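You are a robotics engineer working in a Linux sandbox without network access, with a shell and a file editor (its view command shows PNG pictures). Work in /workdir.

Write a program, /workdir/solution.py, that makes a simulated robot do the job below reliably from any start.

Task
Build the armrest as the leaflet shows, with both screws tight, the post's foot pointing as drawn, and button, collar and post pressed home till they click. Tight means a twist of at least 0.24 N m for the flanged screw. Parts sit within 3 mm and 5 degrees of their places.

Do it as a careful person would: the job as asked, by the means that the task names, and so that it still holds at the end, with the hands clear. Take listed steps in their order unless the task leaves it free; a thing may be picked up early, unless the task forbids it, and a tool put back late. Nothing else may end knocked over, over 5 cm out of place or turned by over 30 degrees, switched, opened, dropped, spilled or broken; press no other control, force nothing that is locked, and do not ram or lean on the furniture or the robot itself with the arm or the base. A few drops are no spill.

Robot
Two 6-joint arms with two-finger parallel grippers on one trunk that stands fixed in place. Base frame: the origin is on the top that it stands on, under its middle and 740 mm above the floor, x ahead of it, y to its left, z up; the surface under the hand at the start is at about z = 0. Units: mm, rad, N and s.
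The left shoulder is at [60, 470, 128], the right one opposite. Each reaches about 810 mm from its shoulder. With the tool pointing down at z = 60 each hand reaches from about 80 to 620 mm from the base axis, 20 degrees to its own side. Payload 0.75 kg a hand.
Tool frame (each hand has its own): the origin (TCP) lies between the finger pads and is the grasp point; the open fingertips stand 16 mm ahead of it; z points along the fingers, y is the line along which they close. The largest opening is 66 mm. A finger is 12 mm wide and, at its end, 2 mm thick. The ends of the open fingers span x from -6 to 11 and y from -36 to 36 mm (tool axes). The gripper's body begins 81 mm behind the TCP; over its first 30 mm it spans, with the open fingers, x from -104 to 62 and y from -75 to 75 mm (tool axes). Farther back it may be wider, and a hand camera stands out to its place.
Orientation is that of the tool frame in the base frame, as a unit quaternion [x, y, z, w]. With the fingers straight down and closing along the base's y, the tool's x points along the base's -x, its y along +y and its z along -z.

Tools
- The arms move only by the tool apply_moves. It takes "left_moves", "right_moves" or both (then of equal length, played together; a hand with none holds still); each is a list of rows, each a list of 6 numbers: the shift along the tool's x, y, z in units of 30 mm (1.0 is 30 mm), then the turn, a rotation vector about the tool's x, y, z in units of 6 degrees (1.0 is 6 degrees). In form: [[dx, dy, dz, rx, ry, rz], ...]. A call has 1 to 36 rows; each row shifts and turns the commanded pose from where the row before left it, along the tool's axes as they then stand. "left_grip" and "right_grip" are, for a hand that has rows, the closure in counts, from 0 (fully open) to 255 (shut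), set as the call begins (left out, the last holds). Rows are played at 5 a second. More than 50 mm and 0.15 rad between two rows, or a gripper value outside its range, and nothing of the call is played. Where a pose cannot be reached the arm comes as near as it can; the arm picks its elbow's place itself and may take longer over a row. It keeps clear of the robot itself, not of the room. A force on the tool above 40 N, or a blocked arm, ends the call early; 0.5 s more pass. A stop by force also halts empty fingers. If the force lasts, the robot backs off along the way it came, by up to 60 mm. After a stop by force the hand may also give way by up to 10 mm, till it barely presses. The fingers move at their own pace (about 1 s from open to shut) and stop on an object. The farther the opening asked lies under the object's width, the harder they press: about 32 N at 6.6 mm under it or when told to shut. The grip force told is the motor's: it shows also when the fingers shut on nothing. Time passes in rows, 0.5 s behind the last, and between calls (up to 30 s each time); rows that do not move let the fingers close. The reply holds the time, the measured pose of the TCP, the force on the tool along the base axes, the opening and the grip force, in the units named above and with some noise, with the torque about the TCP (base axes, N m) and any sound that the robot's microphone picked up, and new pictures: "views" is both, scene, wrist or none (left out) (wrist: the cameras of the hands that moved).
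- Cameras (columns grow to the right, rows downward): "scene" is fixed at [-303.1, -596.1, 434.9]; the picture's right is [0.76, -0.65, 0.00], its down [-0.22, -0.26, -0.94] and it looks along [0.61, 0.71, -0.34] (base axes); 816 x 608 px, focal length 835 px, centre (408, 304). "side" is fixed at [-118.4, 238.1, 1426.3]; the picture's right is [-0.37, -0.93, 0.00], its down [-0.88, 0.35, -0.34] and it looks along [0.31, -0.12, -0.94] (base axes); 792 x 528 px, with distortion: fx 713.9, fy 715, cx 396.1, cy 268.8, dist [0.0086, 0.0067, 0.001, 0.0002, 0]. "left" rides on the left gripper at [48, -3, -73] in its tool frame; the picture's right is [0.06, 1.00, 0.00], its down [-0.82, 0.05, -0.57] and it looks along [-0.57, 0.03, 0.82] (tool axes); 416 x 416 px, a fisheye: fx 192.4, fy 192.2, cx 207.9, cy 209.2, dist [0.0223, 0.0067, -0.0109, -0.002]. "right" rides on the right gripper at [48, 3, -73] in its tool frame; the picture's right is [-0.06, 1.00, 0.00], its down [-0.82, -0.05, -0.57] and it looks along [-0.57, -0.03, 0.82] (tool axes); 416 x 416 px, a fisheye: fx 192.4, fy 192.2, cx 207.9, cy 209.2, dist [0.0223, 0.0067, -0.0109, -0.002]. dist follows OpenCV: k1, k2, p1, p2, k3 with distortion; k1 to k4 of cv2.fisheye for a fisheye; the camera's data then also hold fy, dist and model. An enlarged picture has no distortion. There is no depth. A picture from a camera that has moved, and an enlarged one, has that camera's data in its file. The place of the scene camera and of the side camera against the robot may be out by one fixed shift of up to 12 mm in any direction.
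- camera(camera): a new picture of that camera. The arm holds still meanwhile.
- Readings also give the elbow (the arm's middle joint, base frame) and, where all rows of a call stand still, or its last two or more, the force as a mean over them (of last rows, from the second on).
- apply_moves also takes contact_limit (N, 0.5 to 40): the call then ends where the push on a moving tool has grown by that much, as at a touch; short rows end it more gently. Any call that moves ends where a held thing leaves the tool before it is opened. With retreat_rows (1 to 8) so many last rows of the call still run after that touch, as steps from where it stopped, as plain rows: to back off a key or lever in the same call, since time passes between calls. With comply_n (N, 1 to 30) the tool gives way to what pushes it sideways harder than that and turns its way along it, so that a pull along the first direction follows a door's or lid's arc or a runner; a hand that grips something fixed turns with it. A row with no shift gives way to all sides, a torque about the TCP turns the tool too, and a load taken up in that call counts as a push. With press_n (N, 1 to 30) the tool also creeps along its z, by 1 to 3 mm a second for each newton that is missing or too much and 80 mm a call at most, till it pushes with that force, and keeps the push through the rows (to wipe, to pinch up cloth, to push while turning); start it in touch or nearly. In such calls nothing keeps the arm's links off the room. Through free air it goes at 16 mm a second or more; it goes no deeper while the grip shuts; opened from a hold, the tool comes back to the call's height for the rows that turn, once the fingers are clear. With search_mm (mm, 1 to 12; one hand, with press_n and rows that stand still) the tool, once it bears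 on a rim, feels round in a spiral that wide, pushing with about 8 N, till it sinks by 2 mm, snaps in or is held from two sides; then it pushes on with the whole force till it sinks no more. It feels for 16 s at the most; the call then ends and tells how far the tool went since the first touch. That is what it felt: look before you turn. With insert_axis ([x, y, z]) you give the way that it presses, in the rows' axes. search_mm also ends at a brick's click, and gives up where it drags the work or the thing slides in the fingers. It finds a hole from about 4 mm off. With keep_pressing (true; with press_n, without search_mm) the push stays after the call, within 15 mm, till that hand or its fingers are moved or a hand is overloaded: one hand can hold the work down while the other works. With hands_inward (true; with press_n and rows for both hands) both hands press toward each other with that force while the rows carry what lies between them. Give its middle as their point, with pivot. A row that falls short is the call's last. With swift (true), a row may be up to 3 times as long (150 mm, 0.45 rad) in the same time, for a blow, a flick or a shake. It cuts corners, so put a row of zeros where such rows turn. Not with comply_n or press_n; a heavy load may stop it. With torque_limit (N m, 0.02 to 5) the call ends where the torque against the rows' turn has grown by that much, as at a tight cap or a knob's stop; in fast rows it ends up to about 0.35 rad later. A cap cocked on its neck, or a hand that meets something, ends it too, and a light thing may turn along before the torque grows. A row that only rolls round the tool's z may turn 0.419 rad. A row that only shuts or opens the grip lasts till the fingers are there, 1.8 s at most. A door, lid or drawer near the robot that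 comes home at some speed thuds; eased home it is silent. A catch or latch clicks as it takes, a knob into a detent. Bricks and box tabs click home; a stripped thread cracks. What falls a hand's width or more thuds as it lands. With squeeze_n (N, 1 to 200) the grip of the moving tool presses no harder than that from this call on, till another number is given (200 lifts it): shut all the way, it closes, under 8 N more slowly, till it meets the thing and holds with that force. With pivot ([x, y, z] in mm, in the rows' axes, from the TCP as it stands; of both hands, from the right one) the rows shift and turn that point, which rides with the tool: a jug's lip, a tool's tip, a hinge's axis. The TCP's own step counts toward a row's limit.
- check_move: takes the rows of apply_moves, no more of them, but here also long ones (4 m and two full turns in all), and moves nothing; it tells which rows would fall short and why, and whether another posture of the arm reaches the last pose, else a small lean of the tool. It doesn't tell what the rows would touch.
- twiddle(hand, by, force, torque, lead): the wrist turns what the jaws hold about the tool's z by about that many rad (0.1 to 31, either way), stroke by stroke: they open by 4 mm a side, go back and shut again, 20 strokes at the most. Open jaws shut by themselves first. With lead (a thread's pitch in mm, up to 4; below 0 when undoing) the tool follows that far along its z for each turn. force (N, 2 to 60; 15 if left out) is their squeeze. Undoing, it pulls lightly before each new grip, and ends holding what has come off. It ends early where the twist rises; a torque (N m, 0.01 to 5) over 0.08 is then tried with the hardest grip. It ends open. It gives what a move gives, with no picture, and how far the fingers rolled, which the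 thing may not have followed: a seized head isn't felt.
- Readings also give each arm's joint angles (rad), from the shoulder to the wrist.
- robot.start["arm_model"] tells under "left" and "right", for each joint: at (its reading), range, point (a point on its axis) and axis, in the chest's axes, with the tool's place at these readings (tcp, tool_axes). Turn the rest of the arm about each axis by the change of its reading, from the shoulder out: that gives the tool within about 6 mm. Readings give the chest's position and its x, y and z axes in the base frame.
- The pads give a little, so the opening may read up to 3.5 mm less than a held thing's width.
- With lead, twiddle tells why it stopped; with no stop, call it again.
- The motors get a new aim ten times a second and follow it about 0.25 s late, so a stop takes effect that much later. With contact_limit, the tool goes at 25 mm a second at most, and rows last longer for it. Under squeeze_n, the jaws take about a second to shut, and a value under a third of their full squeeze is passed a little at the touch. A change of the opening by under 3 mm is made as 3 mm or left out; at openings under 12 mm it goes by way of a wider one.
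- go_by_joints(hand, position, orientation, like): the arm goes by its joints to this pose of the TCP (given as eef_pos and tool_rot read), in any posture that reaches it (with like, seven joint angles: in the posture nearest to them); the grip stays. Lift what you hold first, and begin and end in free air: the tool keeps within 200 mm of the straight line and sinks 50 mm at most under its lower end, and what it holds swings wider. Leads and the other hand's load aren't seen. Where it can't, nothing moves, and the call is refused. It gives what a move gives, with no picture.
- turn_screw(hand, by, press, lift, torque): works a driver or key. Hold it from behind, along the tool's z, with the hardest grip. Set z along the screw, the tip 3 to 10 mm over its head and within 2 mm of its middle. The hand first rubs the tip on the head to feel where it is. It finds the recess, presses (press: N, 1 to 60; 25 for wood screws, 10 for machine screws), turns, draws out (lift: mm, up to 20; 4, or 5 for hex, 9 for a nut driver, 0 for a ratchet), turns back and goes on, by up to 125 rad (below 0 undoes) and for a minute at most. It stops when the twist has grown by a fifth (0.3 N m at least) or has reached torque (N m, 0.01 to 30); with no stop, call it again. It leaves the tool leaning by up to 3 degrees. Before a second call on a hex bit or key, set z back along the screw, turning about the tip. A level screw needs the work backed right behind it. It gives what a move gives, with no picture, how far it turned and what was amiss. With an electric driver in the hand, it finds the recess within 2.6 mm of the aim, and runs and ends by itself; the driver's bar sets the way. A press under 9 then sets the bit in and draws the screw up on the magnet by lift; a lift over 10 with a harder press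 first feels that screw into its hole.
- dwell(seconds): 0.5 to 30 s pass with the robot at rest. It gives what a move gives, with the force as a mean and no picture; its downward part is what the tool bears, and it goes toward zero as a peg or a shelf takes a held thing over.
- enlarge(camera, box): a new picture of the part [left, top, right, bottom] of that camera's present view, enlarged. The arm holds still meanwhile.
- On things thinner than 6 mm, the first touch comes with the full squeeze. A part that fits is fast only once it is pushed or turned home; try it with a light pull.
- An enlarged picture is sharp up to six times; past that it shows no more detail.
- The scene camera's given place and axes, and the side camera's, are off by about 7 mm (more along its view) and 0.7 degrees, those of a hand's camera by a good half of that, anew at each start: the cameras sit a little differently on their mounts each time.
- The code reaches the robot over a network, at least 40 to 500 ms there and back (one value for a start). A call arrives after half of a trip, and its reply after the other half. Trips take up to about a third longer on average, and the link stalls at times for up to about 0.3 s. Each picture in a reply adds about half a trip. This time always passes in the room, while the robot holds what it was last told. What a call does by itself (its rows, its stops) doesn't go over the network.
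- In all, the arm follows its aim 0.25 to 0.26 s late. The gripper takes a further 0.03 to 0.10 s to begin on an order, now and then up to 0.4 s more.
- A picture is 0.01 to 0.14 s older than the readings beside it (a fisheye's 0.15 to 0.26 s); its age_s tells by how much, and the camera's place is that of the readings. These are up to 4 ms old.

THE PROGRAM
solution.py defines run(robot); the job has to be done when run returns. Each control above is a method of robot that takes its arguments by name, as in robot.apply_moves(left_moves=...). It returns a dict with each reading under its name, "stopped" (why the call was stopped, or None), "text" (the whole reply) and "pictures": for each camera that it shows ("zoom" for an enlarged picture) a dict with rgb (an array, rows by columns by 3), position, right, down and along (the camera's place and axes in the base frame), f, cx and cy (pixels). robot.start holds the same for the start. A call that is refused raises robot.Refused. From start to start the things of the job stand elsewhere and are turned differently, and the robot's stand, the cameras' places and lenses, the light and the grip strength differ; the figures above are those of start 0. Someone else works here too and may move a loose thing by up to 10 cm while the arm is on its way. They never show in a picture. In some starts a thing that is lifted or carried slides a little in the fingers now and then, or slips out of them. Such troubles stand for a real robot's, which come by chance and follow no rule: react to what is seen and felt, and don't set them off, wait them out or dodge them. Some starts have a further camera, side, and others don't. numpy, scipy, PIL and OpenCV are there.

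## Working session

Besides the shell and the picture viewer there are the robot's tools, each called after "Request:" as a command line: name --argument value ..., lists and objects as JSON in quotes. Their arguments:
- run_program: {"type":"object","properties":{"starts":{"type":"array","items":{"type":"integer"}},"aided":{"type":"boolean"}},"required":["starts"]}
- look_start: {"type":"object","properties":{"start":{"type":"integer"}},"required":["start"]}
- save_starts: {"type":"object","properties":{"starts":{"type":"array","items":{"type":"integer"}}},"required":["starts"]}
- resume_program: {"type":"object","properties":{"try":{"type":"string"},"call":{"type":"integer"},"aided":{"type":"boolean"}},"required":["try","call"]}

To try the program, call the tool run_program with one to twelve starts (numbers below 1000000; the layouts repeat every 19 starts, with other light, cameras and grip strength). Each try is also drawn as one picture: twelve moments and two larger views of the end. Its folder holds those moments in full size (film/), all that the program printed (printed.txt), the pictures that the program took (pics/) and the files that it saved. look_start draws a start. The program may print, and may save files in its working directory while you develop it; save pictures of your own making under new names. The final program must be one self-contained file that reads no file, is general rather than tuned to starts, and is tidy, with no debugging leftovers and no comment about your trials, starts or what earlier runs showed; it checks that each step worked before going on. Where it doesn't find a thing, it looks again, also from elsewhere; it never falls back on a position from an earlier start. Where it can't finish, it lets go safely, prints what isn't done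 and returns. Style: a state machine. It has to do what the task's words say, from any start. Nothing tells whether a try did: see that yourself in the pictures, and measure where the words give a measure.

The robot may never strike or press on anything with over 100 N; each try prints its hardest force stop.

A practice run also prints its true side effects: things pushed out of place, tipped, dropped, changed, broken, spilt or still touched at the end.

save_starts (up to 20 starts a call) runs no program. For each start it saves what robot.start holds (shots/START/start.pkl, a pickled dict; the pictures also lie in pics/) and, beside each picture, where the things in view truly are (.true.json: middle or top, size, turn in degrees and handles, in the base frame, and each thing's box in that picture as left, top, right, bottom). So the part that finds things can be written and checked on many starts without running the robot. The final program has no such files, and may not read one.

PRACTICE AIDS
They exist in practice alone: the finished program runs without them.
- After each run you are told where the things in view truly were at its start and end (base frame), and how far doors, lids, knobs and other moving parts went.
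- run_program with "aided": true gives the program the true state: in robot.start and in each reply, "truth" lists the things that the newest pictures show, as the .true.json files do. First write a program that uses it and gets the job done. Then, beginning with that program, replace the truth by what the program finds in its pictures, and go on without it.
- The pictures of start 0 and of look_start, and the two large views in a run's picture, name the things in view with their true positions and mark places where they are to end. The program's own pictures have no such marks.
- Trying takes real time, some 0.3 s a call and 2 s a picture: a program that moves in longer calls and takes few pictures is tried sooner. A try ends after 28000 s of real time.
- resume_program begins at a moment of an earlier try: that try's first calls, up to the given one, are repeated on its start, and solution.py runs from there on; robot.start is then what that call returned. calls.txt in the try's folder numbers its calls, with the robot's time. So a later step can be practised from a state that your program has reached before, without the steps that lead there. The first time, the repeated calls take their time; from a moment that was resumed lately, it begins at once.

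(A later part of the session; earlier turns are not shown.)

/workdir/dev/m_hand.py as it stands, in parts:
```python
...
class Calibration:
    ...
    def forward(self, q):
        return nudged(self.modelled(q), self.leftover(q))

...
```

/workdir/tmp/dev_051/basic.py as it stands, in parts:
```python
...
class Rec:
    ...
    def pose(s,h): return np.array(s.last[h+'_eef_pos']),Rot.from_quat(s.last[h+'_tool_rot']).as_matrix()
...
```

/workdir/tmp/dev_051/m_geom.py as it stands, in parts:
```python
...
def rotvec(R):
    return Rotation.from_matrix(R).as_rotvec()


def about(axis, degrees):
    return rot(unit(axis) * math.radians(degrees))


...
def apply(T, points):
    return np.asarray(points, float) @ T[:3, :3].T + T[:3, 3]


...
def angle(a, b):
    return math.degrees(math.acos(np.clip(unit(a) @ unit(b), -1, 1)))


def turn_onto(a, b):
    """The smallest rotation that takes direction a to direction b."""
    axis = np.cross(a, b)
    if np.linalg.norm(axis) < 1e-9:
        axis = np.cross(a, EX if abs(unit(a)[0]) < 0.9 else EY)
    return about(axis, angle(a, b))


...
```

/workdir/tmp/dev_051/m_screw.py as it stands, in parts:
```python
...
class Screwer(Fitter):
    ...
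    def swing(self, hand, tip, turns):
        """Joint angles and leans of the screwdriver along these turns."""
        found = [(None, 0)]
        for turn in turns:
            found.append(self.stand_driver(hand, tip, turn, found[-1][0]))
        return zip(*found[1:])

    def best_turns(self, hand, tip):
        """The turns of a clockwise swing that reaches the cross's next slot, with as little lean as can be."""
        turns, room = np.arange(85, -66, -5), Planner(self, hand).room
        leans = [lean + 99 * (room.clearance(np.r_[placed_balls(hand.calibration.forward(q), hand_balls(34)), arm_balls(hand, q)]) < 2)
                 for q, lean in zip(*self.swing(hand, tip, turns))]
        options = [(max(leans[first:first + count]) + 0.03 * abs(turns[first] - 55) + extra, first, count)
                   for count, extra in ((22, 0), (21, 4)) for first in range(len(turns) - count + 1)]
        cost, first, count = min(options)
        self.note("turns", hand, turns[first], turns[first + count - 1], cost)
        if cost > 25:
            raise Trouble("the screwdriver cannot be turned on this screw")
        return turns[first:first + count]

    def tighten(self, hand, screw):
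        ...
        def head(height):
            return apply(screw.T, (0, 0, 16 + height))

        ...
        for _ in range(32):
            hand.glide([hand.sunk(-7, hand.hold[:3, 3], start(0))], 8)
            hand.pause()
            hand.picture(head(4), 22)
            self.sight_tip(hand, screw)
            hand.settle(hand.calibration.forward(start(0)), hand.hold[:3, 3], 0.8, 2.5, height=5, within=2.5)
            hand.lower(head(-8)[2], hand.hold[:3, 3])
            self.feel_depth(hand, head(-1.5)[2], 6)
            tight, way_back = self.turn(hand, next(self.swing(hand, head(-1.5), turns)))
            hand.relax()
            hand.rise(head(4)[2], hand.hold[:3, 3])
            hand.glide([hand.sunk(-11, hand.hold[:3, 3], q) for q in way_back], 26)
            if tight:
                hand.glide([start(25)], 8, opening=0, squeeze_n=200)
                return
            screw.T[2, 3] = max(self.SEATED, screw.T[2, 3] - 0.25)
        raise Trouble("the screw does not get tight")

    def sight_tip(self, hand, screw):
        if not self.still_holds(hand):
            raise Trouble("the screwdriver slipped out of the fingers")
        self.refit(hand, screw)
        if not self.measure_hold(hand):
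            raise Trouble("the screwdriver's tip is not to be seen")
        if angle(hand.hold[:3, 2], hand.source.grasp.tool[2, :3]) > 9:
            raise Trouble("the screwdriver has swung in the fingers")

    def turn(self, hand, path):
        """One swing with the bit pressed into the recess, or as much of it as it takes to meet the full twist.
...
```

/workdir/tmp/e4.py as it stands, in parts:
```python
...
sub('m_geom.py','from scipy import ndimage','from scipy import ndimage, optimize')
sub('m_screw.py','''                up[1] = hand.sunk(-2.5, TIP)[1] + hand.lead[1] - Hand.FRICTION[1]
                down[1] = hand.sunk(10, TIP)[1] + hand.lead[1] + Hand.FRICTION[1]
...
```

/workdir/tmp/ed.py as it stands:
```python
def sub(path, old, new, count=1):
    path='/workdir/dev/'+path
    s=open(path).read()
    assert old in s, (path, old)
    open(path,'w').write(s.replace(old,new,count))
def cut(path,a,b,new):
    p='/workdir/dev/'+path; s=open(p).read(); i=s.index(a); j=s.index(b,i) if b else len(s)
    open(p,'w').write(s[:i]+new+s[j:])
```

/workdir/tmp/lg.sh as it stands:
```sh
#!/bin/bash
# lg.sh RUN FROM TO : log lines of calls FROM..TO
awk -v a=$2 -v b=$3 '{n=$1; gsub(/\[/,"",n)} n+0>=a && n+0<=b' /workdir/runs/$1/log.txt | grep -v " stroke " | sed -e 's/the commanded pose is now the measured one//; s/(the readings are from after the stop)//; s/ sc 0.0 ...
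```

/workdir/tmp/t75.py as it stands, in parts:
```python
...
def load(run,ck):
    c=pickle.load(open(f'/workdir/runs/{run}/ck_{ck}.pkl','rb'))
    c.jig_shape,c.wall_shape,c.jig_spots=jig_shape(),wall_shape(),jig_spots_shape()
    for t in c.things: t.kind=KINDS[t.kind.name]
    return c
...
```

```bash
cd /workdir; cat > tmp/t100.py <<'E'
import sys,pickle; sys.path.insert(0,'/workdir/dev')
from m_job import *
np.set_printoptions(precision=1,suppress=True,linewidth=200)
for run in sys.argv[1:]:
    f=open(f'/workdir/runs/{run}/fits.pkl','rb'); out=[]; last=None
    while True:
        try: r=pickle.load(f)
        except Exception: break
        if r['kind']=='screwdriver' and r['by']=='measure_hold':
            h=inv(r['T'])@r['fit'][0]
            nom=DRIVING[0].tool[2,:3]
            sw=np.degrees(rotvec(turn_onto(nom,h[:3,2])))
            out.append('%d:%.1f/%.1f'%(r['n'],sw[1],np.linalg.norm(sw[[0,2]])))
    print(run,' '.join(out))
E
python tmp/t100.py 051_start{20,29,30,31,32,33,34,35,36,37}; tmp/lg.sh 051_start33 330 520 150 | grep -v " jig \| refit " | head -90
```

```text
051_start20 565:2.4/0.6 568:2.3/0.4 568:2.4/0.4 568:22.4/0.6 568:-0.0/0.1 589:7.0/1.1 592:7.0/1.2 592:6.4/0.9 592:27.0/1.2 592:5.8/0.5 621:7.9/1.6 621:15.4/1.6 621:27.0/1.2 621:-2.2/3.0
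051_start29 477:1.8/0.3 480:1.4/0.2 502:1.9/0.3 505:1.9/0.5 505:4.6/0.9 505:21.9/0.4 505:-4.1/2.2 528:3.3/1.1 528:2.5/0.3 528:21.9/0.5 528:2.5/0.4
051_start30 412:2.1/1.3 415:2.6/1.6 435:4.4/0.3 438:4.5/0.4 438:5.0/0.9 438:24.4/0.3 438:-1.2/0.7 461:1.9/0.1 461:3.9/0.5 461:24.5/0.4 461:-33.6/0.0 482:0.1/0.8 482:-1.8/0.1 482:21.9/0.1 482:-38.6/1.6 501:2.3/5.0 521:2.6/5.0 521:-4.6/10.3 521:22.3/5.2 521:-8.3/9.8
051_start31 567:-9.3/4.0 567:-10.3/5.0 567:7.9/3.0 567:-9.9/4.8 570:5.5/0.2 570:6.0/0.4 570:27.9/3.1 570:-18.3/2.2 587:2.4/0.0 587:3.6/1.8 587:25.5/0.2 587:-8.1/0.2 606:-0.8/2.3 606:1.9/2.4 606:22.4/0.0 606:-17.2/0.5 614:1.7/0.1 614:-11.3/2.3 614:18.7/3.2 614:-11.3/4.3 660:1.7/0.5 663:1.5/0.7 677:1.4/0.6 677:1.7/0.5 677:21.5/0.7 677:-1.3/0.3 693:1.4/0.2 715:4.4/0.0 715:1.7/0.0 715:14.6/1.9 715:2.5/0.1 718:1.4/0.1 718:1.8/0.1 718:24.4/0.0 718:0.2/0.4 739:4.3/0.7
051_start32 565:2.3/0.9 568:1.3/1.1 592:1.5/0.2 595:1.9/0.2 620:3.1/1.0
051_start33 433:0.9/1.9 436:2.0/1.7 455:3.8/1.5 473:5.6/0.9 490:7.6/0.7 510:11.5/1.1 517:10.8/0.7 544:1.9/2.0 547:2.8/1.6 547:-0.8/2.2 547:21.9/2.0 547:-2.9/1.6 564:3.3/1.7 584:5.6/1.1 605:7.0/0.7 605:7.5/0.5 605:25.6/1.1 605:-23.6/1.2 627:9.2/0.1 627:9.2/0.0 627:27.0/0.7 627:8.5/0.3 634:9.7/0.5 669:10.5/1.9 675:4.5/1.8 704:1.9/0.5 707:1.9/0.3 723:2.9/0.5 740:3.7/0.6 740:6.1/0.5 740:22.9/0.5 740:-29.3/1.4 764:5.0/0.7 785:6.5/0.9 803:7.9/0.8 803:7.7/0.5 803:26.5/0.9 803:4.6/0.7 821:9.2/0.8 828:9.7/0.4 856:-0.7/0.1 859:0.6/0.1 881:2.9/0.1 907:6.6/0.2 910:5.8/0.3 910:5.8/0.3 910:26.6/0.2 910:4.9/0.4 934:5.7/0.4 934:11.8/1.0 934:19.4/6.1 934:12.0/1.1
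051_start34 482:1.9/0.6 485:1.9/0.5 500:-1.1/0.1 500:0.8/0.4 500:21.9/0.6 500:-26.8/1.6 516:-4.0/0.4 516:-0.9/0.4 516:18.9/0.1 516:-37.1/0.9 533:-6.8/2.9 533:-5.1/3.2 533:16.0/0.4 533:-39.6/0.7 550:-3.3/2.3 550:-1.9/3.9 550:13.1/2.9 550:-24.2/0.7 569:-5.4/4.9 572:-7.2/5.6 579:-5.4/1.8 608:3.2/0.3 611:2.9/0.6 632:2.8/4.7
051_start35 466:1.9/0.1 469:2.0/0.1 483:2.5/0.1 503:2.6/0.8 506:2.3/0.8 506:2.1/0.8 506:22.6/0.8 506:-3.9/0.5 529:-3.0/1.7 544:-2.0/2.0 565:-1.7/2.3 565:-2.1/2.3 565:18.0/2.0 565:-3.0/2.0 584:-1.1/0.4 602:-1.1/0.7 602:-1.2/0.8 602:20.1/0.7 602:-21.3/1.4
051_start36 432:1.7/0.2 435:2.4/0.9 451:3.3/0.1 468:4.8/0.4 486:6.7/0.4 507:8.2/0.5 524:10.4/0.8 531:11.1/1.0 568:1.8/0.4 571:1.7/0.5 587:3.7/0.0 605:5.8/0.2 625:11.4/0.8 631:10.6/0.9 662:0.7/0.2 665:2.8/0.3 682:14.9/4.1 688:14.1/4.0 721:2.1/1.8 724:2.2/1.4 747:1.7/4.3 747:16.0/3.6 747:22.2/1.4 747:-5.8/0.3
051_start37 489:2.1/2.0 492:1.8/1.8 513:1.3/1.8 513:4.0/0.0 513:21.8/1.9 513:-28.5/0.2 533:-1.3/1.8 533:9.5/0.8 533:21.3/1.9 533:-28.0/0.7 540:9.7/0.6 575:1.3/0.6 578:1.5/0.8 599:2.5/1.6 602:2.0/1.5 602:2.1/1.4 602:22.5/1.7 602:3.8/1.6 626:3.1/1.8
414 791s state  TIGHTEN
414 791s pick r screwdriver 33.20 18.50 1.00 47
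419 799s inspect r screwdriver sh 0.81 n 686 sc 1.71 moved [1.33 -1.45 -1.10 0.14 -0.56 1.11] p [419.4 -297.9 13.6] tilt 89 ERR [-1.53 -0.50 -1.38] ya
424 808s at grasp r [-0.22 -0.43 -0.16] [-0.7 -2.3 0.8]
426 811s closed r 31.50 32.80 33.20
427 814s turns r 55 -50 3.55
433 822s hold r screwdriver sh 0.65 n 259 moved [-1.9 0.9 -0.8 0.1 2.5 0.5] p [337.1 -48.2 177.1] tilt 3 ERR [-3.4 4.7 1.1] yaw -126 tilt 88 z 73.0 #5
436 828s hold r screwdriver sh 0.65 n 99 moved [1.45 -0.74 -0.42 1.14 0.31 0.39] p [339.6 -48.2 163.3] tilt 2 ERR [-1.9 3.7 -0.7] yaw -43 tilt 88 z 61
441 835s felt r -0.89 [-1.3 -3.2 6.4]
442 837s turn r 3 [337.6 -42.6 56.7] [5.0 3.7 14.7] [0.21 0.02 0.12] 31.80
443 839s turn r 6 [337.9 -44.0 55.8] [4.7 3.7 11.3] [0.12 -0.06 0.14] 31.80
444 840s turn r 9 [338.6 -45.0 55.6] [5.1 3.2 9.1] [0.00 -0.03 0.14] 31.80
445 842s turn r 12 [338.4 -46.0 55.2] [0.0 -2.6 4.4] [-0.14 0.00 0.14] 31.80
446 844s turn r 15 [337.1 -47.8 54.9] [-0.6 -4.2 7.2] [-0.02 -0.05 0.13] 31.80
447 845s turn r 18 [336.4 -48.1 55.1] [0.1 -5.8 7.9] [-0.08 -0.23 0.12] 31.80
448 847s turn r 21 [334.6 -47.6 55.1] [0.2 -5.3 10.2] [-0.03 -0.22 0.16] 31.80
455 858s hold r screwdriver sh 0.65 n 92 moved [-0.5 3.1 -0.1 1.7 0.5 0.3] p [336.5 -43.7 166.5] tilt 3 ERR [-2.0 4.2 -1.5] yaw 5 tilt 89 z 66.0 #63
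460 865s felt r 0.47 [-4.3 -2.9 8.3]
461 867s turn r 3 [337.5 -44.8 55.7] [5.1 4.1 14.3] [0.24 -0.07 0.12] 31.80
462 869s turn r 6 [337.5 -45.5 55.5] [3.8 1.6 11.1] [0.02 0.06 0.15] 31.80
463 871s turn r 9 [337.9 -46.1 55.3] [4.3 2.6 8.4] [0.18 -0.10 0.14] 31.80
464 873s turn r 12 [336.8 -47.7 54.7] [0.0 -3.4 3.6] [-0.12 0.02 0.14] 31.80
465 874s turn r 15 [335.4 -49.2 54.7] [-0.7 -5.3 7.7] [0.05 -0.12 0.10] 31.80
466 876s turn r 18 [334.0 -48.6 54.7] [-0.4 -5.9 8.8] [-0.04 -0.19 0.17] 31.80
467 877s turn r 21 [332.9 -47.6 54.9] [0.8 -5.5 8.0] [0.05 -0.16 0.15] 31.80
473 887s hold r screwdriver sh 0.67 n 103 moved [-1.1 2.7 -0.1 1.9 0.1 -0.4] p [335.9 -44.5 169.0] tilt 3 ERR [-2.6 4.4 -1.0] yaw 19 tilt 90 z 68.0 #6
477 893s felt r 0.56 [-2.4 -1.4 7.0]
478 896s turn r 3 [337.2 -44.3 55.7] [3.8 3.0 13.3] [0.16 0.08 0.18] 31.80
479 897s turn r 6 [337.8 -45.6 55.3] [3.6 1.9 12.1] [-0.01 0.10 0.13] 31.80
480 899s turn r 9 [337.8 -46.1 54.8] [3.8 3.6 8.3] [0.19 -0.07 0.13] 31.80
481 901s turn r 12 [337.5 -47.9 54.6] [0.9 -2.4 3.3] [0.08 -0.12 0.11] 31.80
482 902s turn r 15 [335.1 -49.3 54.4] [-0.7 -6.3 6.3] [0.04 -0.15 0.14] 31.80
483 904s turn r 18 [333.0 -49.3 54.4] [0.0 -4.6 9.2] [0.10 -0.13 0.10] 31.80
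484 905s turn r 21 [332.3 -48.4 54.5] [-0.2 -5.5 8.8] [0.11 -0.07 0.19] 31.80
490 915s hold r screwdriver sh 0.64 n 107 moved [-1.0 2.9 -0.1 2.0 0.6 0.0] p [335.7 -44.3 166.7] tilt 3 ERR [-2.8 4.6 -2.3] yaw 24 tilt 90 z 66.0 #67
496 924s felt r 0.64 [-3.8 -3.5 6.3]
497 926s turn r 3 [337.7 -43.8 55.4] [5.3 3.0 14.4] [0.09 0.05 0.18] 31.80
498 927s turn r 6 [338.3 -44.6 55.1] [4.1 2.8 11.4] [0.10 0.01 0.14] 31.80
499 929s turn r 9 [338.7 -45.2 55.1] [4.6 3.6 9.3] [0.21 -0.07 0.15] 31.80
500 931s turn r 12 [337.9 -47.6 54.4] [1.4 -2.7 8.7] [0.10 -0.16 0.16] 31.80
501 932s turn r 15 [336.3 -48.9 54.3] [-0.1 -5.4 4.1] [0.07 -0.18 0.12] 31.80
502 934s turn r 18 [335.3 -48.8 54.1] [-0.7 -5.0 7.8] [-0.07 -0.16 0.14] 31.80
503 936s turn r 21 [333.1 -48.1 54.2] [0.3 -6.4 8.2] [0.06 -0.16 0.14] 31.80
510 946s hold r screwdriver sh 0.75 n 71 moved [0.6 1.1 -0.4 3.4 1.7 1.6] p [338.1 -45.8 168.3] tilt 5 ERR [-0.4 3.1 -1.7] yaw 39 tilt 90 z 68.0 #69
510 TROUBLE TIGHTEN Trouble: the screwdriver has swung in the fingers ['run', 'do_tighten', 'tighten', 'sight_tip']
517 959s hold r screwdriver sh 0.89 n 326 moved [-2.0 -0.7 -1.1 -0.0 -0.7 0.3] p [416.6 -297.4 34.0] tilt 78 ERR [-0.29 -0.03 -2.00] yaw 7 tilt 9 z 5.
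519 964s put r screwdriver [-1.9 1.6 2.0] [-1.1 -1.0 5.6]
```

```bash
cd /workdir; cp -r dev tmp/dev_052pre; cat > tmp/e1.py <<'E'
from ed import *
sub('m_screw.py','''            tight, way_back = self.turn(hand, next(self.swing(hand, head(-1.5), turns)))
''','''            tight, way_back = self.turn(hand, self.righting(hand, head(-1.5), turns))
''')
sub('m_screw.py','''    def best_turns(self, hand, tip):''','''    def righting(self, hand, tip, turns):
        """Joint angles of a swing that also pushes the screwdriver a little back to how it was taken."""
        grasp, plain = hand.source.grasp, np.array(next(self.swing(hand, tip, turns)))
        pinch, astray = apply(hand.hold, grasp.point), rotvec(turn_onto(hand.hold[:3, 2], grasp.tool[2, :3]))[1]
        hand.hold = pose(pinch, rot(np.clip(0.5 * astray, -0.04, 0.04) * EY)) @ pose(-pinch) @ hand.hold
        shares = np.clip(np.arange(len(turns))[:, None] / 8 - 0.75, 0, 1)
        return plain + shares * (np.array(next(self.swing(hand, tip, turns))) - plain)

    def best_turns(self, hand, tip):''')
sub('m_screw.py','''grasp.tool[2, :3]) > 9:''','''grasp.tool[2, :3]) > 11:''')
E
cd tmp && python e1.py; cd ..; cat > tmp/t101.py <<'E'
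import sys; sys.path.insert(0,'/workdir/dev'); sys.path.insert(0,'/workdir/tmp')
from t75 import *
import glob
print(sorted(glob.glob('/workdir/runs/051_start33/ck_*')))
c=load('051_start33',414)
h=c.hands[1]; g=DRIVING[0]
class S: grasp=g
h.source=S; h.held=c.driver
pinch=apply(inv(g.tool),g.point)
h.hold=pose(pinch,about(EY,6))@pose(-pinch)@inv(g.tool)
c.note=lambda *a:None
tip=apply(c.screws[0].T,(0,0,14.5))
turns=c.best_turns(h,tip); H=h.hold.copy()
p=c.righting(h,tip,turns)
np.set_printoptions(precision=2,suppress=True,linewidth=200)
print(angle(H[:3,2],g.tool[2,:3]),angle(h.hold[:3,2],g.tool[2,:3]))
for q in p: print(q,apply(h.calibration.forward(q),H[:3,3])-tip)
E
cat tmp/t75.py | head -20; python tmp/t101.py
```

```text
import sys; sys.path.insert(0,'/workdir/dev')
from fl import *
def load(run,ck):
    c=pickle.load(open(f'/workdir/runs/{run}/ck_{ck}.pkl','rb'))
    c.jig_shape,c.wall_shape,c.jig_spots=jig_shape(),wall_shape(),jig_spots_shape()
    for t in c.things: t.kind=KINDS[t.kind.name]
    return c
if __name__=='__main__':
    c=load('050_start1',804); F=loadfits('050_start1/')
    r=[r for r in F if r['n']==837][-1]; c.post.T=r['fit'][0]
    h=c.hands[1]; c.hands[0].q=c.hands[0].joints_for(c.PARKED['left'],Planner.POSTURE)
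    L=c.leaves(c.post); take=c.best_take(c.post,c.post.T,c.offers(L)); print(take.q.round(2).tolist(),take.cost)
    h.q=np.array([1.23, 1.0, 0.6, 0.12, 1.32, -0.35]); h.held=c.post; h.hold=inv(take.grasp.tool); h.aim=h.q+(0,-.064,-.015,0,0,0)
    path=Planner(c,h).route(L[h][take.grasp].lifted,20)
    def send(aims,**k):
        for a in aims[:12]: print((a-h.q).round(3).tolist(),fmt(h.calibration.forward(a)[:3,3]))
    h.send=send; h.glide(path,28); print([b.round(3).tolist() for b in h.band(h.q)])
['/workdir/runs/051_start33/ck_1005.pkl', '/workdir/runs/051_start33/ck_1075.pkl', '/workdir/runs/051_start33/ck_1114.pkl', '/workdir/runs/051_start33/ck_1115.pkl', '/workdir/runs/051_start33/ck_154.pkl', '/workdir/runs/051_start33/ck_225.pkl', '/workdir/runs/051_start33/ck_414.pkl', '/workdir/runs/051_start33/ck_60.pkl', '/workdir/runs/051_start33/ck_930.pkl', '/workdir/runs/051_start33/ck_946.pkl', '/workdir/runs/051_start33/ck_975.pkl', '/workdir/runs/051_start33/ck_98.pkl']
6.000000001084163 3.7081688212388233
[0.62 0.29 1.57 1.18 1.22 1.34] [-0. -0. -0.]
[0.63 0.24 1.65 1.2  1.12 1.35] [-0. -0. -0.]
[0.64 0.19 1.72 1.23 1.02 1.37] [-0. -0. -0.]
[0.66 0.14 1.78 1.26 0.92 1.38] [-0. -0. -0.]
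[0.68 0.1  1.85 1.3  0.82 1.39] [-0. -0. -0.]
[0.7  0.06 1.91 1.35 0.72 1.39] [-0. -0. -0.]
[0.73 0.02 1.96 1.41 0.61 1.38] [-0. -0. -0.]
[ 0.77 -0.02  2.02  1.49  0.49  1.35] [0.19 0.84 0.05]
[ 0.82 -0.04  2.05  1.55  0.37  1.34] [0.53 1.62 0.08]
[ 0.87 -0.06  2.06  1.57  0.24  1.38] [1.   2.34 0.09]
[ 0.93 -0.06  2.06  1.57  0.11  1.44] [1.6  3.   0.09]
[ 0.98 -0.06  2.05  1.57 -0.02  1.5 ] [2.32 3.56 0.09]
[ 1.03 -0.06  2.05  1.57 -0.14  1.55] [3.14 4.02 0.11]
[ 1.08 -0.05  2.04  1.57 -0.27  1.61] [4.06 4.35 0.15]
[ 1.13 -0.03  2.03  1.58 -0.4   1.66] [5.06 4.54 0.22]
[ 1.18 -0.01  2.01  1.61 -0.52  1.69] [5.43 4.08 0.27]
[ 1.23  0.02  1.98  1.65 -0.64  1.69] [5.77 3.59 0.27]
[ 1.26  0.05  1.93  1.7  -0.75  1.69] [6.06 3.08 0.25]
[ 1.29  0.09  1.88  1.75 -0.86  1.7 ] [6.3  2.54 0.24]
[ 1.32  0.13  1.83  1.79 -0.97  1.71] [6.5  1.98 0.22]
[ 1.32  0.17  1.76  1.84 -1.05  1.7 ] [6.65 1.41 0.09]
[ 1.32  0.21  1.68  1.91 -1.13  1.69] [ 6.75  0.82 -0.09]
```

Request:
run_program --starts '[27,23,31,36,37,33,38,39,40,41,43,44]' --aided true

```text
start 27: the program ran to its end; ended at 1551 s after 855 calls; force stops 0; side effects: none; picture: runs/053_start27/film.png
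truly, at the start (base frame, mm): backing plate middle [385.0, 190.0, 24.0], turned 0.0 degrees; arm sleeve middle [450.0, 358.0, 50.0], turned 84.0 degrees; button spring middle [281.0, 97.0, 13.0], turned -64.0 degrees; flanged screw middle [315.0, -45.0, 9.0], turned 142.0 degrees; flanged screw middle [279.0, 260.0, 9.0], turned -27.0 degrees; height button middle [316.0, 4.0, 11.0], turned -121.0 degrees; guide collar middle [143.0, 41.0, 9.0], turned -53.0 degrees; arm post middle [270.0, -148.0, 22.0], turned 93.0 degrees; cross screwdriver middle [379.0, -345.0, 15.0], turned -36.0 degrees; marker pen middle [705.0, -455.0, 9.0], turned -105.0 degrees; insulating tape middle [685.0, 465.0, 10.0], turned -90.0 degrees; leaflet middle [647.0, 126.0, 133.0], turned -86.0 degrees
truly, at the end (base frame, mm): backing plate middle [395.0, -15.0, 40.0], turned -90.0 degrees; arm sleeve middle [394.0, -15.0, 92.0], turned -90.0 degrees; button spring middle [394.0, -68.0, 64.0], turned -64.0 degrees; flanged screw middle [394.0, -99.0, 47.0], turned 101.0 degrees; flanged screw middle [396.0, 71.0, 47.0], turned -74.0 degrees; height button middle [394.0, -68.0, 70.0], turned -49.0 degrees; guide collar middle [394.0, -15.0, 139.0], turned -90.0 degrees; arm post middle [431.0, -15.0, 129.0], turned -91.0 degrees; cross screwdriver middle [377.0, -342.0, 13.0], turned -32.0 degrees; insulating tape middle [685.0, 465.0, 10.0], turned -90.0 degrees; leaflet middle [647.0, 126.0, 133.0], turned -86.0 degrees
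tightening the screws: go_by_joints was refused: it found no way there; nothing moved
freeing the right hand: go_by_joints was refused: it found no way there; nothing moved
setting the spring in: the spring has shifted too far in the fingers
The armrest is built.

start 23: the program ran to its end; ended at 2006 s after 1275 calls; force stops 0; side effects: ar driver is still touched; picture: runs/053_start23/film.png
truly, at the start (base frame, mm): backing plate middle [285.0, 190.0, 24.0], turned 0.0 degrees; arm sleeve middle [308.0, 362.0, 50.0], turned -91.0 degrees; button spring middle [378.0, 61.0, 13.0], turned -119.0 degrees; flanged screw middle [186.0, -55.0, 21.0], turned -118.0 degrees; flanged screw middle [182.0, 285.0, 9.0], turned -163.0 degrees; height button middle [127.0, -68.0, 11.0], turned -128.0 degrees; guide collar middle [200.0, -210.0, 9.0], turned -11.0 degrees; arm post middle [383.0, -106.0, 28.0], turned 65.0 degrees; arm pad middle [295.0, -15.0, 31.0], turned -90.0 degrees; leaflet middle [579.0, 25.0, 133.0], turned -90.0 degrees; cross screwdriver middle [229.0, -346.0, 15.0], turned -38.0 degrees; insulating tape middle [585.0, 465.0, 10.0], turned -90.0 degrees
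truly, at the end (base frame, mm): backing plate middle [294.0, -60.0, 49.0], turned 90.0 degrees; arm sleeve middle [294.0, -55.0, 100.0], turned -90.0 degrees; button spring middle [378.0, 61.0, 13.0], turned -119.0 degrees; flanged screw middle [200.0, -67.0, 10.0], turned -144.0 degrees; flanged screw middle [294.0, 25.0, 49.0], turned 35.0 degrees; height button middle [127.0, -68.0, 11.0], turned -128.0 degrees; guide collar middle [200.0, -210.0, 9.0], turned -11.0 degrees; arm post middle [349.0, -116.0, 28.0], turned 90.0 degrees; cross screwdriver middle [298.0, -109.0, 166.0], turned 26.0 degrees; arm pad middle [295.0, -61.0, 40.0], turned -90.0 degrees; leaflet middle [579.0, 25.0, 133.0], turned -90.0 degrees; insulating tape middle [585.0, 465.0, 10.0], turned -90.0 degrees
tightening the screws: the screwdriver has swung in the fingers
tightening the screws: the screwdriver has swung in the fingers
tightening the screws: the right hand was stopped: stopped in row 6 (right hand): the held thing left the tool; the commanded pose is now the measured one
tightening the screws: the screwdriver has swung in the fingers
tightening the screws: the screwdriver has swung in the fingers
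tightening the screws: the right hand was stopped: out of reach
freeing the right hand: no free way for the right hand
freeing the right hand: the right hand was stopped: out of reach
freeing the right hand: no free way for the right hand
freeing the right hand: the right hand was stopped: out of reach
tightening the screws: no free way for the right hand
freeing the right hand: no free way for the right hand
freeing the right hand: no free way for the right hand
freeing the right hand: no free way for the right hand
tightening the screws: the screwdriver has swung in the fingers
tightening the screws: the screwdriver has swung in the fingers
CRASH RuntimeError: real time is up

start 31: the program ran to its end; ended at 1293 s after 785 calls; force stops 0; side effects: none; picture: runs/053_start31/film.png
truly, at the start (base frame, mm): backing plate middle [385.0, 190.0, 24.0], turned 0.0 degrees; arm sleeve middle [278.0, 370.0, 50.0], turned 4.0 degrees; button spring middle [475.0, 32.0, 5.0], turned 90.0 degrees; flanged screw middle [286.0, 275.0, 9.0], turned -22.0 degrees; flanged screw middle [469.0, -17.0, 9.0], turned 66.0 degrees; height button middle [541.0, -282.0, 11.0], turned 25.0 degrees; guide collar middle [124.0, -84.0, 9.0], turned 155.0 degrees; arm post middle [473.0, -205.0, 22.0], turned 105.0 degrees; arm pad middle [395.0, -15.0, 31.0], turned -90.0 degrees; cross screwdriver middle [316.0, -358.0, 15.0], turned 4.0 degrees; leaflet middle [677.0, 85.0, 133.0], turned -91.0 degrees
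truly, at the end (base frame, mm): backing plate middle [395.0, -15.0, 40.0], turned -91.0 degrees; arm sleeve middle [395.0, -15.0, 92.0], turned -90.0 degrees; button spring middle [396.0, -68.0, 64.0], turned -114.0 degrees; flanged screw middle [396.0, 70.0, 47.0], turned 156.0 degrees; flanged screw middle [394.0, -100.0, 47.0], turned 59.0 degrees; height button middle [395.0, -68.0, 70.0], turned -17.0 degrees; guide collar middle [395.0, -15.0, 139.0], turned 90.0 degrees; arm post middle [432.0, -15.0, 129.0], turned -91.0 degrees; cross screwdriver middle [317.0, -355.0, 16.0], turned 6.0 degrees; insulating tape middle [685.0, 465.0, 10.0], turned -90.0 degrees
The armrest is built.

start 36: the program ran to its end; ended at 1108 s after 653 calls; force stops 0; side effects: none; picture: runs/053_start36/film.png
truly, at the start (base frame, mm): backing plate middle [335.0, 240.0, 24.0], turned 0.0 degrees; arm sleeve middle [360.0, 360.0, 50.0], turned 161.0 degrees; button spring middle [226.0, -84.0, 13.0], turned -170.0 degrees; flanged screw middle [268.0, 136.0, 9.0], turned -17.0 degrees; flanged screw middle [152.0, 136.0, 9.0], turned -168.0 degrees; height button middle [513.0, -217.0, 11.0], turned -42.0 degrees; guide collar middle [153.0, -214.0, 9.0], turned 99.0 degrees; arm post middle [480.0, -63.0, 29.0], turned 12.0 degrees; arm pad middle [345.0, 35.0, 31.0], turned -90.0 degrees; cross screwdriver middle [456.0, -301.0, 15.0], turned 12.0 degrees; leaflet middle [619.0, 101.0, 133.0], turned -87.0 degrees
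truly, at the end (base frame, mm): backing plate middle [345.0, 35.0, 40.0], turned -91.0 degrees; arm sleeve middle [345.0, 35.0, 92.0], turned -91.0 degrees; button spring middle [345.0, -17.0, 64.0], turned 31.0 degrees; flanged screw middle [346.0, 121.0, 47.0], turned -28.0 degrees; flanged screw middle [344.0, -49.0, 47.0], turned 147.0 degrees; height button middle [344.0, -18.0, 70.0], turned 77.0 degrees; guide collar middle [345.0, 35.0, 139.0], turned 90.0 degrees; arm post middle [381.0, 35.0, 129.0], turned -90.0 degrees; cross screwdriver middle [451.0, -301.0, 16.0], turned 14.0 degrees; insulating tape middle [635.0, 515.0, 10.0], turned -90.0 degrees; arm pad middle [345.0, 36.0, 31.0], turned -91.0 degrees; leaflet middle [620.0, 102.0, 133.0], turned -87.0 degrees; marker pen middle [655.0, -405.0, 9.0], turned -105.0 degrees
The armrest is built.

start 37: the program ran to its end; ended at 516 s after 407 calls; force stops 0; side effects: none; picture: runs/053_start37/film.png
truly, at the start (base frame, mm): backing plate middle [385.0, 190.0, 24.0], turned 0.0 degrees; arm sleeve middle [267.0, 312.0, 50.0], turned 139.0 degrees; button spring middle [426.0, -206.0, 13.0], turned 52.0 degrees; flanged screw middle [316.0, -246.0, 9.0], turned -73.0 degrees; flanged screw middle [484.0, 107.0, 9.0], turned 68.0 degrees; height button middle [248.0, -135.0, 11.0], turned 157.0 degrees; guide collar middle [121.0, -143.0, 9.0], turned -117.0 degrees; arm post middle [510.0, -82.0, 28.0], turned 6.0 degrees; arm pad middle [395.0, -15.0, 31.0], turned -90.0 degrees; cross screwdriver middle [445.0, -321.0, 15.0], turned 23.0 degrees; leaflet middle [679.0, 25.0, 133.0], turned -90.0 degrees
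truly, at the end (base frame, mm): backing plate middle [395.0, -15.0, 40.0], turned -90.0 degrees; arm sleeve middle [267.0, 312.0, 50.0], turned 139.0 degrees; button spring middle [426.0, -206.0, 13.0], turned 52.0 degrees; flanged screw middle [316.0, -246.0, 9.0], turned -73.0 degrees; flanged screw middle [484.0, 107.0, 9.0], turned 68.0 degrees; height button middle [248.0, -135.0, 11.0], turned 157.0 degrees; guide collar middle [121.0, -143.0, 9.0], turned -117.0 degrees; arm post middle [510.0, -82.0, 28.0], turned 6.0 degrees; cross screwdriver middle [445.0, -321.0, 15.0], turned 23.0 degrees; insulating tape middle [685.0, 465.0, 10.0], turned -90.0 degrees
laying the parts within reach: no hand can take the post as it lies
laying the plate over the studs: the left hand was stopped: stopped in row 1 (left hand): the held thing left the tool; the commanded pose is now the measured one
laying the plate over the studs: no hand can take the plate as it lies
laying the plate over the studs: no hand can take the plate as it lies
laying the plate over the studs: no hand can take the plate as it lies
laying the plate over the studs: no hand can take the plate as it lies
laying the plate over the studs: no hand can take the plate as it lies
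laying the plate over the studs: no hand can take the plate as it lies
laying the plate over the studs: no hand can take the plate as it lies
laying the plate over the studs: no hand can take the plate as it lies
laying the plate over the studs: no hand can take the plate as it lies
laying the plate over the studs: no hand can take the plate as it lies
laying the plate over the studs: no hand can take the plate as it lies
Not done: laying the plate over the studs; setting the sleeve over the studs; setting the screws in; running the screws down; tightening the screws; putting the screwdriver back; setting the spring in; pressing the button home; pressing the collar home; pressing the post home; taking the hands clear

start 33: the program ran to its end; ended at 1251 s after 664 calls; force stops 0; side effects: none; picture: runs/053_start33/film.png
truly, at the start (base frame, mm): backing plate middle [335.0, 240.0, 24.0], turned 0.0 degrees; arm sleeve middle [260.0, 414.0, 50.0], turned -91.0 degrees; button spring middle [180.0, 134.0, 13.0], turned 175.0 degrees; flanged screw middle [453.0, -28.0, 9.0], turned 58.0 degrees; flanged screw middle [482.0, -91.0, 9.0], turned -131.0 degrees; height button middle [144.0, 20.0, 11.0], turned 59.0 degrees; guide collar middle [469.0, 63.0, 9.0], turned 142.0 degrees; arm post middle [345.0, -182.0, 22.0], turned -10.0 degrees; arm pad middle [345.0, 35.0, 31.0], turned -90.0 degrees; leaflet middle [629.0, 75.0, 133.0], turned -90.0 degrees; cross screwdriver middle [430.0, -302.0, 15.0], turned 7.0 degrees
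truly, at the end (base frame, mm): backing plate middle [345.0, 35.0, 40.0], turned -91.0 degrees; arm sleeve middle [345.0, 35.0, 92.0], turned -91.0 degrees; button spring middle [344.0, -18.0, 64.0], turned 148.0 degrees; flanged screw middle [346.0, 121.0, 47.0], turned -69.0 degrees; flanged screw middle [344.0, -49.0, 47.0], turned -108.0 degrees; height button middle [344.0, -18.0, 70.0], turned -22.0 degrees; guide collar middle [345.0, 35.0, 139.0], turned 90.0 degrees; arm post middle [381.0, 35.0, 129.0], turned -91.0 degrees; cross screwdriver middle [431.0, -300.0, 13.0], turned 9.0 degrees; insulating tape middle [635.0, 515.0, 10.0], turned -90.0 degrees; arm pad middle [345.0, 36.0, 31.0], turned -91.0 degrees; marker pen middle [655.0, -405.0, 9.0], turned -105.0 degrees; leaflet middle [629.0, 75.0, 133.0], turned -90.0 degrees
The armrest is built.

start 38: the program ran to its end; ended at 345 s after 253 calls; force stops 0; side effects: none; picture: runs/053_start38/film.png
truly, at the start (base frame, mm): backing plate middle [335.0, 240.0, 24.0], turned 0.0 degrees; arm sleeve middle [313.0, 434.0, 50.0], turned 164.0 degrees; button spring middle [269.0, 114.0, 13.0], turned -168.0 degrees; flanged screw middle [470.0, 62.0, 9.0], turned 33.0 degrees; flanged screw middle [369.0, -191.0, 9.0], turned -156.0 degrees; height button middle [323.0, -183.0, 11.0], turned -7.0 degrees; guide collar middle [120.0, -142.0, 9.0], turned 159.0 degrees; arm post middle [483.0, -111.0, 24.0], turned 1.0 degrees; arm pad middle [345.0, 35.0, 31.0], turned -90.0 degrees; leaflet middle [629.0, 75.0, 133.0], turned -90.0 degrees; cross screwdriver middle [435.0, -284.0, 15.0], turned -24.0 degrees
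truly, at the end (base frame, mm): backing plate middle [345.0, 36.0, 40.0], turned -90.0 degrees; arm sleeve middle [344.0, 36.0, 92.0], turned -90.0 degrees; button spring middle [269.0, 114.0, 13.0], turned -168.0 degrees; flanged screw middle [470.0, 62.0, 9.0], turned 33.0 degrees; flanged screw middle [369.0, -191.0, 9.0], turned -156.0 degrees; height button middle [323.0, -183.0, 11.0], turned -7.0 degrees; guide collar middle [120.0, -142.0, 9.0], turned 159.0 degrees; arm post middle [483.0, -111.0, 24.0], turned 1.0 degrees; cross screwdriver middle [435.0, -284.0, 15.0], turned -24.0 degrees; insulating tape middle [635.0, 515.0, 10.0], turned -90.0 degrees; arm pad middle [345.0, 35.0, 31.0], turned -90.0 degrees; marker pen middle [655.0, -405.0, 9.0], turned -105.0 degrees; leaflet middle [629.0, 75.0, 133.0], turned -90.0 degrees
setting the sleeve over the studs: the sleeve is the wrong way round
setting the sleeve over the studs: the pad's studs are not to be seen
setting the sleeve over the studs: the pad's studs are not to be seen
setting the sleeve over the studs: the pad's studs are not to be seen
setting the sleeve over the studs: the pad's studs are not to be seen
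setting the sleeve over the studs: the pad's studs are not to be seen
setting the sleeve over the studs: the pad's studs are not to be seen
setting the sleeve over the studs: the pad's studs are not to be seen
setting the sleeve over the studs: the pad's studs are not to be seen
setting the sleeve over the studs: the pad's studs are not to be seen
setting the sleeve over the studs: the pad's studs are not to be seen
setting the sleeve over the studs: the pad's studs are not to be seen
Not done: setting the sleeve over the studs; setting the screws in; running the screws down; tightening the screws; putting the screwdriver back; setting the spring in; pressing the button home; pressing the collar home; pressing the post home; taking the hands clear

start 39: the program ran to its end; ended at 1929 s after 1443 calls; force stops 0; side effects: ar driver is still touched; picture: runs/053_start39/film.png
truly, at the start (base frame, mm): backing plate middle [385.0, 240.0, 24.0], turned 0.0 degrees; arm sleeve middle [324.0, 425.0, 50.0], turned 60.0 degrees; button spring middle [245.0, -217.0, 13.0], turned 121.0 degrees; flanged screw middle [234.0, 2.0, 9.0], turned -16.0 degrees; flanged screw middle [237.0, -148.0, 9.0], turned -43.0 degrees; height button middle [298.0, 108.0, 11.0], turned 76.0 degrees; guide collar middle [487.0, -4.0, 13.0], turned 98.0 degrees; arm post middle [519.0, 18.0, 39.0], turned 96.0 degrees; arm pad middle [395.0, 35.0, 31.0], turned -90.0 degrees; cross screwdriver middle [447.0, -292.0, 15.0], turned -13.0 degrees; leaflet middle [676.0, 78.0, 133.0], turned -88.0 degrees
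truly, at the end (base frame, mm): backing plate middle [394.0, 36.0, 40.0], turned -90.0 degrees; arm sleeve middle [394.0, 37.0, 92.0], turned -90.0 degrees; button spring middle [245.0, -217.0, 13.0], turned 121.0 degrees; flanged screw middle [394.0, 121.0, 49.0], turned -76.0 degrees; flanged screw middle [394.0, -49.0, 47.0], turned 106.0 degrees; height button middle [298.0, 108.0, 11.0], turned 76.0 degrees; guide collar middle [487.0, -5.0, 13.0], turned 98.0 degrees; arm post middle [519.0, 19.0, 39.0], turned 96.0 degrees; cross screwdriver middle [404.0, 119.0, 157.0], turned 87.0 degrees; arm pad middle [394.0, 36.0, 31.0], turned -90.0 degrees; leaflet middle [676.0, 78.0, 133.0], turned -88.0 degrees; insulating tape middle [685.0, 515.0, 10.0], turned -90.0 degrees
laying the plate over the studs: the left hand was stopped: stopped in row 13 (left hand): the held thing left the tool; the commanded pose is now the measured one
tightening the screws: the screwdriver has swung in the fingers
CRASH RuntimeError: real time is up

start 40: the program ran to its end; ended at 1091 s after 682 calls; force stops 0; side effects: none; picture: runs/053_start40/film.png
truly, at the start (base frame, mm): backing plate middle [385.0, 190.0, 24.0], turned 0.0 degrees; arm sleeve middle [447.0, 333.0, 50.0], turned 39.0 degrees; button spring middle [217.0, -179.0, 13.0], turned -179.0 degrees; flanged screw middle [517.0, 106.0, 9.0], turned 122.0 degrees; flanged screw middle [246.0, -75.0, 9.0], turned 45.0 degrees; height button middle [283.0, -167.0, 11.0], turned -50.0 degrees; guide collar middle [174.0, -11.0, 9.0], turned -44.0 degrees; arm post middle [496.0, -161.0, 30.0], turned 0.0 degrees; arm pad middle [395.0, -15.0, 31.0], turned -90.0 degrees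; cross screwdriver middle [360.0, -314.0, 15.0], turned 15.0 degrees; leaflet middle [679.0, 25.0, 133.0], turned -90.0 degrees
truly, at the end (base frame, mm): backing plate middle [395.0, -16.0, 40.0], turned -90.0 degrees; arm sleeve middle [395.0, -16.0, 92.0], turned -90.0 degrees; button spring middle [395.0, -68.0, 64.0], turned -42.0 degrees; flanged screw middle [396.0, 70.0, 47.0], turned -122.0 degrees; flanged screw middle [394.0, -100.0, 47.0], turned -87.0 degrees; height button middle [395.0, -69.0, 70.0], turned -111.0 degrees; guide collar middle [395.0, -16.0, 139.0], turned -90.0 degrees; arm post middle [431.0, -16.0, 129.0], turned -91.0 degrees; cross screwdriver middle [361.0, -313.0, 15.0], turned 15.0 degrees; insulating tape middle [685.0, 465.0, 10.0], turned -90.0 degrees
The armrest is built.

start 41: the program ran to its end; ended at 1343 s after 956 calls; force stops 0; side effects: none; picture: runs/053_start41/film.png
truly, at the start (base frame, mm): backing plate middle [385.0, 240.0, 24.0], turned 0.0 degrees; arm sleeve middle [417.0, 375.0, 50.0], turned -14.0 degrees; button spring middle [283.0, -184.0, 13.0], turned 31.0 degrees; flanged screw middle [366.0, -143.0, 9.0], turned 36.0 degrees; flanged screw middle [238.0, -49.0, 9.0], turned 122.0 degrees; height button middle [161.0, -61.0, 11.0], turned 169.0 degrees; guide collar middle [618.0, -181.0, 9.0], turned -34.0 degrees; arm post middle [235.0, 43.0, 30.0], turned -180.0 degrees; cross screwdriver middle [293.0, -279.0, 15.0], turned -8.0 degrees; arm pad middle [395.0, 35.0, 31.0], turned -90.0 degrees; leaflet middle [649.0, 149.0, 133.0], turned -87.0 degrees
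truly, at the end (base frame, mm): backing plate middle [396.0, 35.0, 40.0], turned -90.0 degrees; arm sleeve middle [396.0, 35.0, 92.0], turned -90.0 degrees; button spring middle [396.0, -18.0, 64.0], turned -179.0 degrees; flanged screw middle [396.0, -49.0, 47.0], turned -60.0 degrees; flanged screw middle [396.0, 121.0, 47.0], turned 126.0 degrees; height button middle [397.0, -18.0, 70.0], turned 125.0 degrees; guide collar middle [396.0, 35.0, 139.0], turned 90.0 degrees; arm post middle [433.0, 35.0, 129.0], turned -90.0 degrees; cross screwdriver middle [294.0, -280.0, 13.0], turned -9.0 degrees; leaflet middle [649.0, 149.0, 133.0], turned -87.0 degrees; arm pad middle [396.0, 36.0, 31.0], turned -90.0 degrees; insulating tape middle [685.0, 515.0, 10.0], turned -90.0 degrees
setting the sleeve over the studs: the sleeve does not go in
The armrest is built.

start 43: the program ran to its end; ended at 2090 s after 1323 calls; force stops 1, the hardest at 40 N; side effects: none; picture: runs/053_start43/film.png
truly, at the start (base frame, mm): backing plate middle [385.0, 190.0, 24.0], turned 0.0 degrees; arm sleeve middle [369.0, 276.0, 50.0], turned -173.0 degrees; button spring middle [256.0, 92.0, 13.0], turned 65.0 degrees; flanged screw middle [179.0, -163.0, 9.0], turned -77.0 degrees; flanged screw middle [274.0, -255.0, 9.0], turned 138.0 degrees; height button middle [286.0, 44.0, 11.0], turned -114.0 degrees; guide collar middle [530.0, -139.0, 9.0], turned 66.0 degrees; arm post middle [530.0, -230.0, 22.0], turned 90.0 degrees; cross screwdriver middle [334.0, -333.0, 15.0], turned -12.0 degrees; arm pad middle [395.0, -15.0, 31.0], turned -90.0 degrees; leaflet middle [666.0, 50.0, 133.0], turned -86.0 degrees
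truly, at the end (base frame, mm): backing plate middle [395.0, -16.0, 40.0], turned 90.0 degrees; arm sleeve middle [396.0, -16.0, 92.0], turned -90.0 degrees; button spring middle [395.0, -68.0, 64.0], turned 119.0 degrees; flanged screw middle [396.0, 70.0, 47.0], turned 96.0 degrees; flanged screw middle [395.0, -100.0, 47.0], turned 112.0 degrees; height button middle [286.0, 44.0, 11.0], turned -114.0 degrees; guide collar middle [530.0, -139.0, 9.0], turned 66.0 degrees; arm post middle [546.0, -423.0, 22.0], turned 0.0 degrees; cross screwdriver middle [329.0, -332.0, 13.0], turned -12.0 degrees; arm pad middle [396.0, -15.0, 31.0], turned -90.0 degrees; marker pen middle [705.0, -455.0, 9.0], turned -105.0 degrees; leaflet middle [666.0, 50.0, 133.0], turned -86.0 degrees; insulating tape middle [685.0, 465.0, 10.0], turned -90.0 degrees
setting the spring in: the spring has shifted too far in the fingers
setting the spring in: the spring is not down in its place
CRASH RuntimeError: real time is up

start 44: the program ran to its end; ended at 2080 s after 1302 calls; force stops 0; side effects: none; picture: runs/053_start44/film.png
truly, at the start (base frame, mm): backing plate middle [385.0, 190.0, 24.0], turned 0.0 degrees; arm sleeve middle [466.0, 344.0, 50.0], turned 16.0 degrees; button spring middle [536.0, -183.0, 13.0], turned -151.0 degrees; flanged screw middle [260.0, -254.0, 9.0], turned 17.0 degrees; flanged screw middle [308.0, -79.0, 6.0], turned -98.0 degrees; height button middle [253.0, -135.0, 11.0], turned -132.0 degrees; guide collar middle [523.0, -29.0, 9.0], turned -34.0 degrees; arm post middle [450.0, -253.0, 41.0], turned -139.0 degrees; arm pad middle [395.0, -15.0, 31.0], turned -90.0 degrees; cross screwdriver middle [375.0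, -325.0, 15.0], turned -1.0 degrees; leaflet middle [679.0, 25.0, 133.0], turned -90.0 degrees
truly, at the end (base frame, mm): backing plate middle [395.0, -14.0, 40.0], turned 90.0 degrees; arm sleeve middle [395.0, -14.0, 92.0], turned -90.0 degrees; button spring middle [536.0, -183.0, 13.0], turned -151.0 degrees; flanged screw middle [395.0, -100.0, 54.0], turned -35.0 degrees; flanged screw middle [308.0, -79.0, 6.0], turned -98.0 degrees; height button middle [253.0, -135.0, 11.0], turned -132.0 degrees; guide collar middle [523.0, -29.0, 9.0], turned -34.0 degrees; arm post middle [550.0, -417.0, 22.0], turned 0.0 degrees; cross screwdriver middle [375.0, -325.0, 15.0], turned -1.0 degrees; arm pad middle [395.0, -15.0, 31.0], turned -90.0 degrees; insulating tape middle [685.0, 465.0, 10.0], turned -90.0 degrees
setting the screws in: the screw is not down in its place
CRASH RuntimeError: real time is up
```

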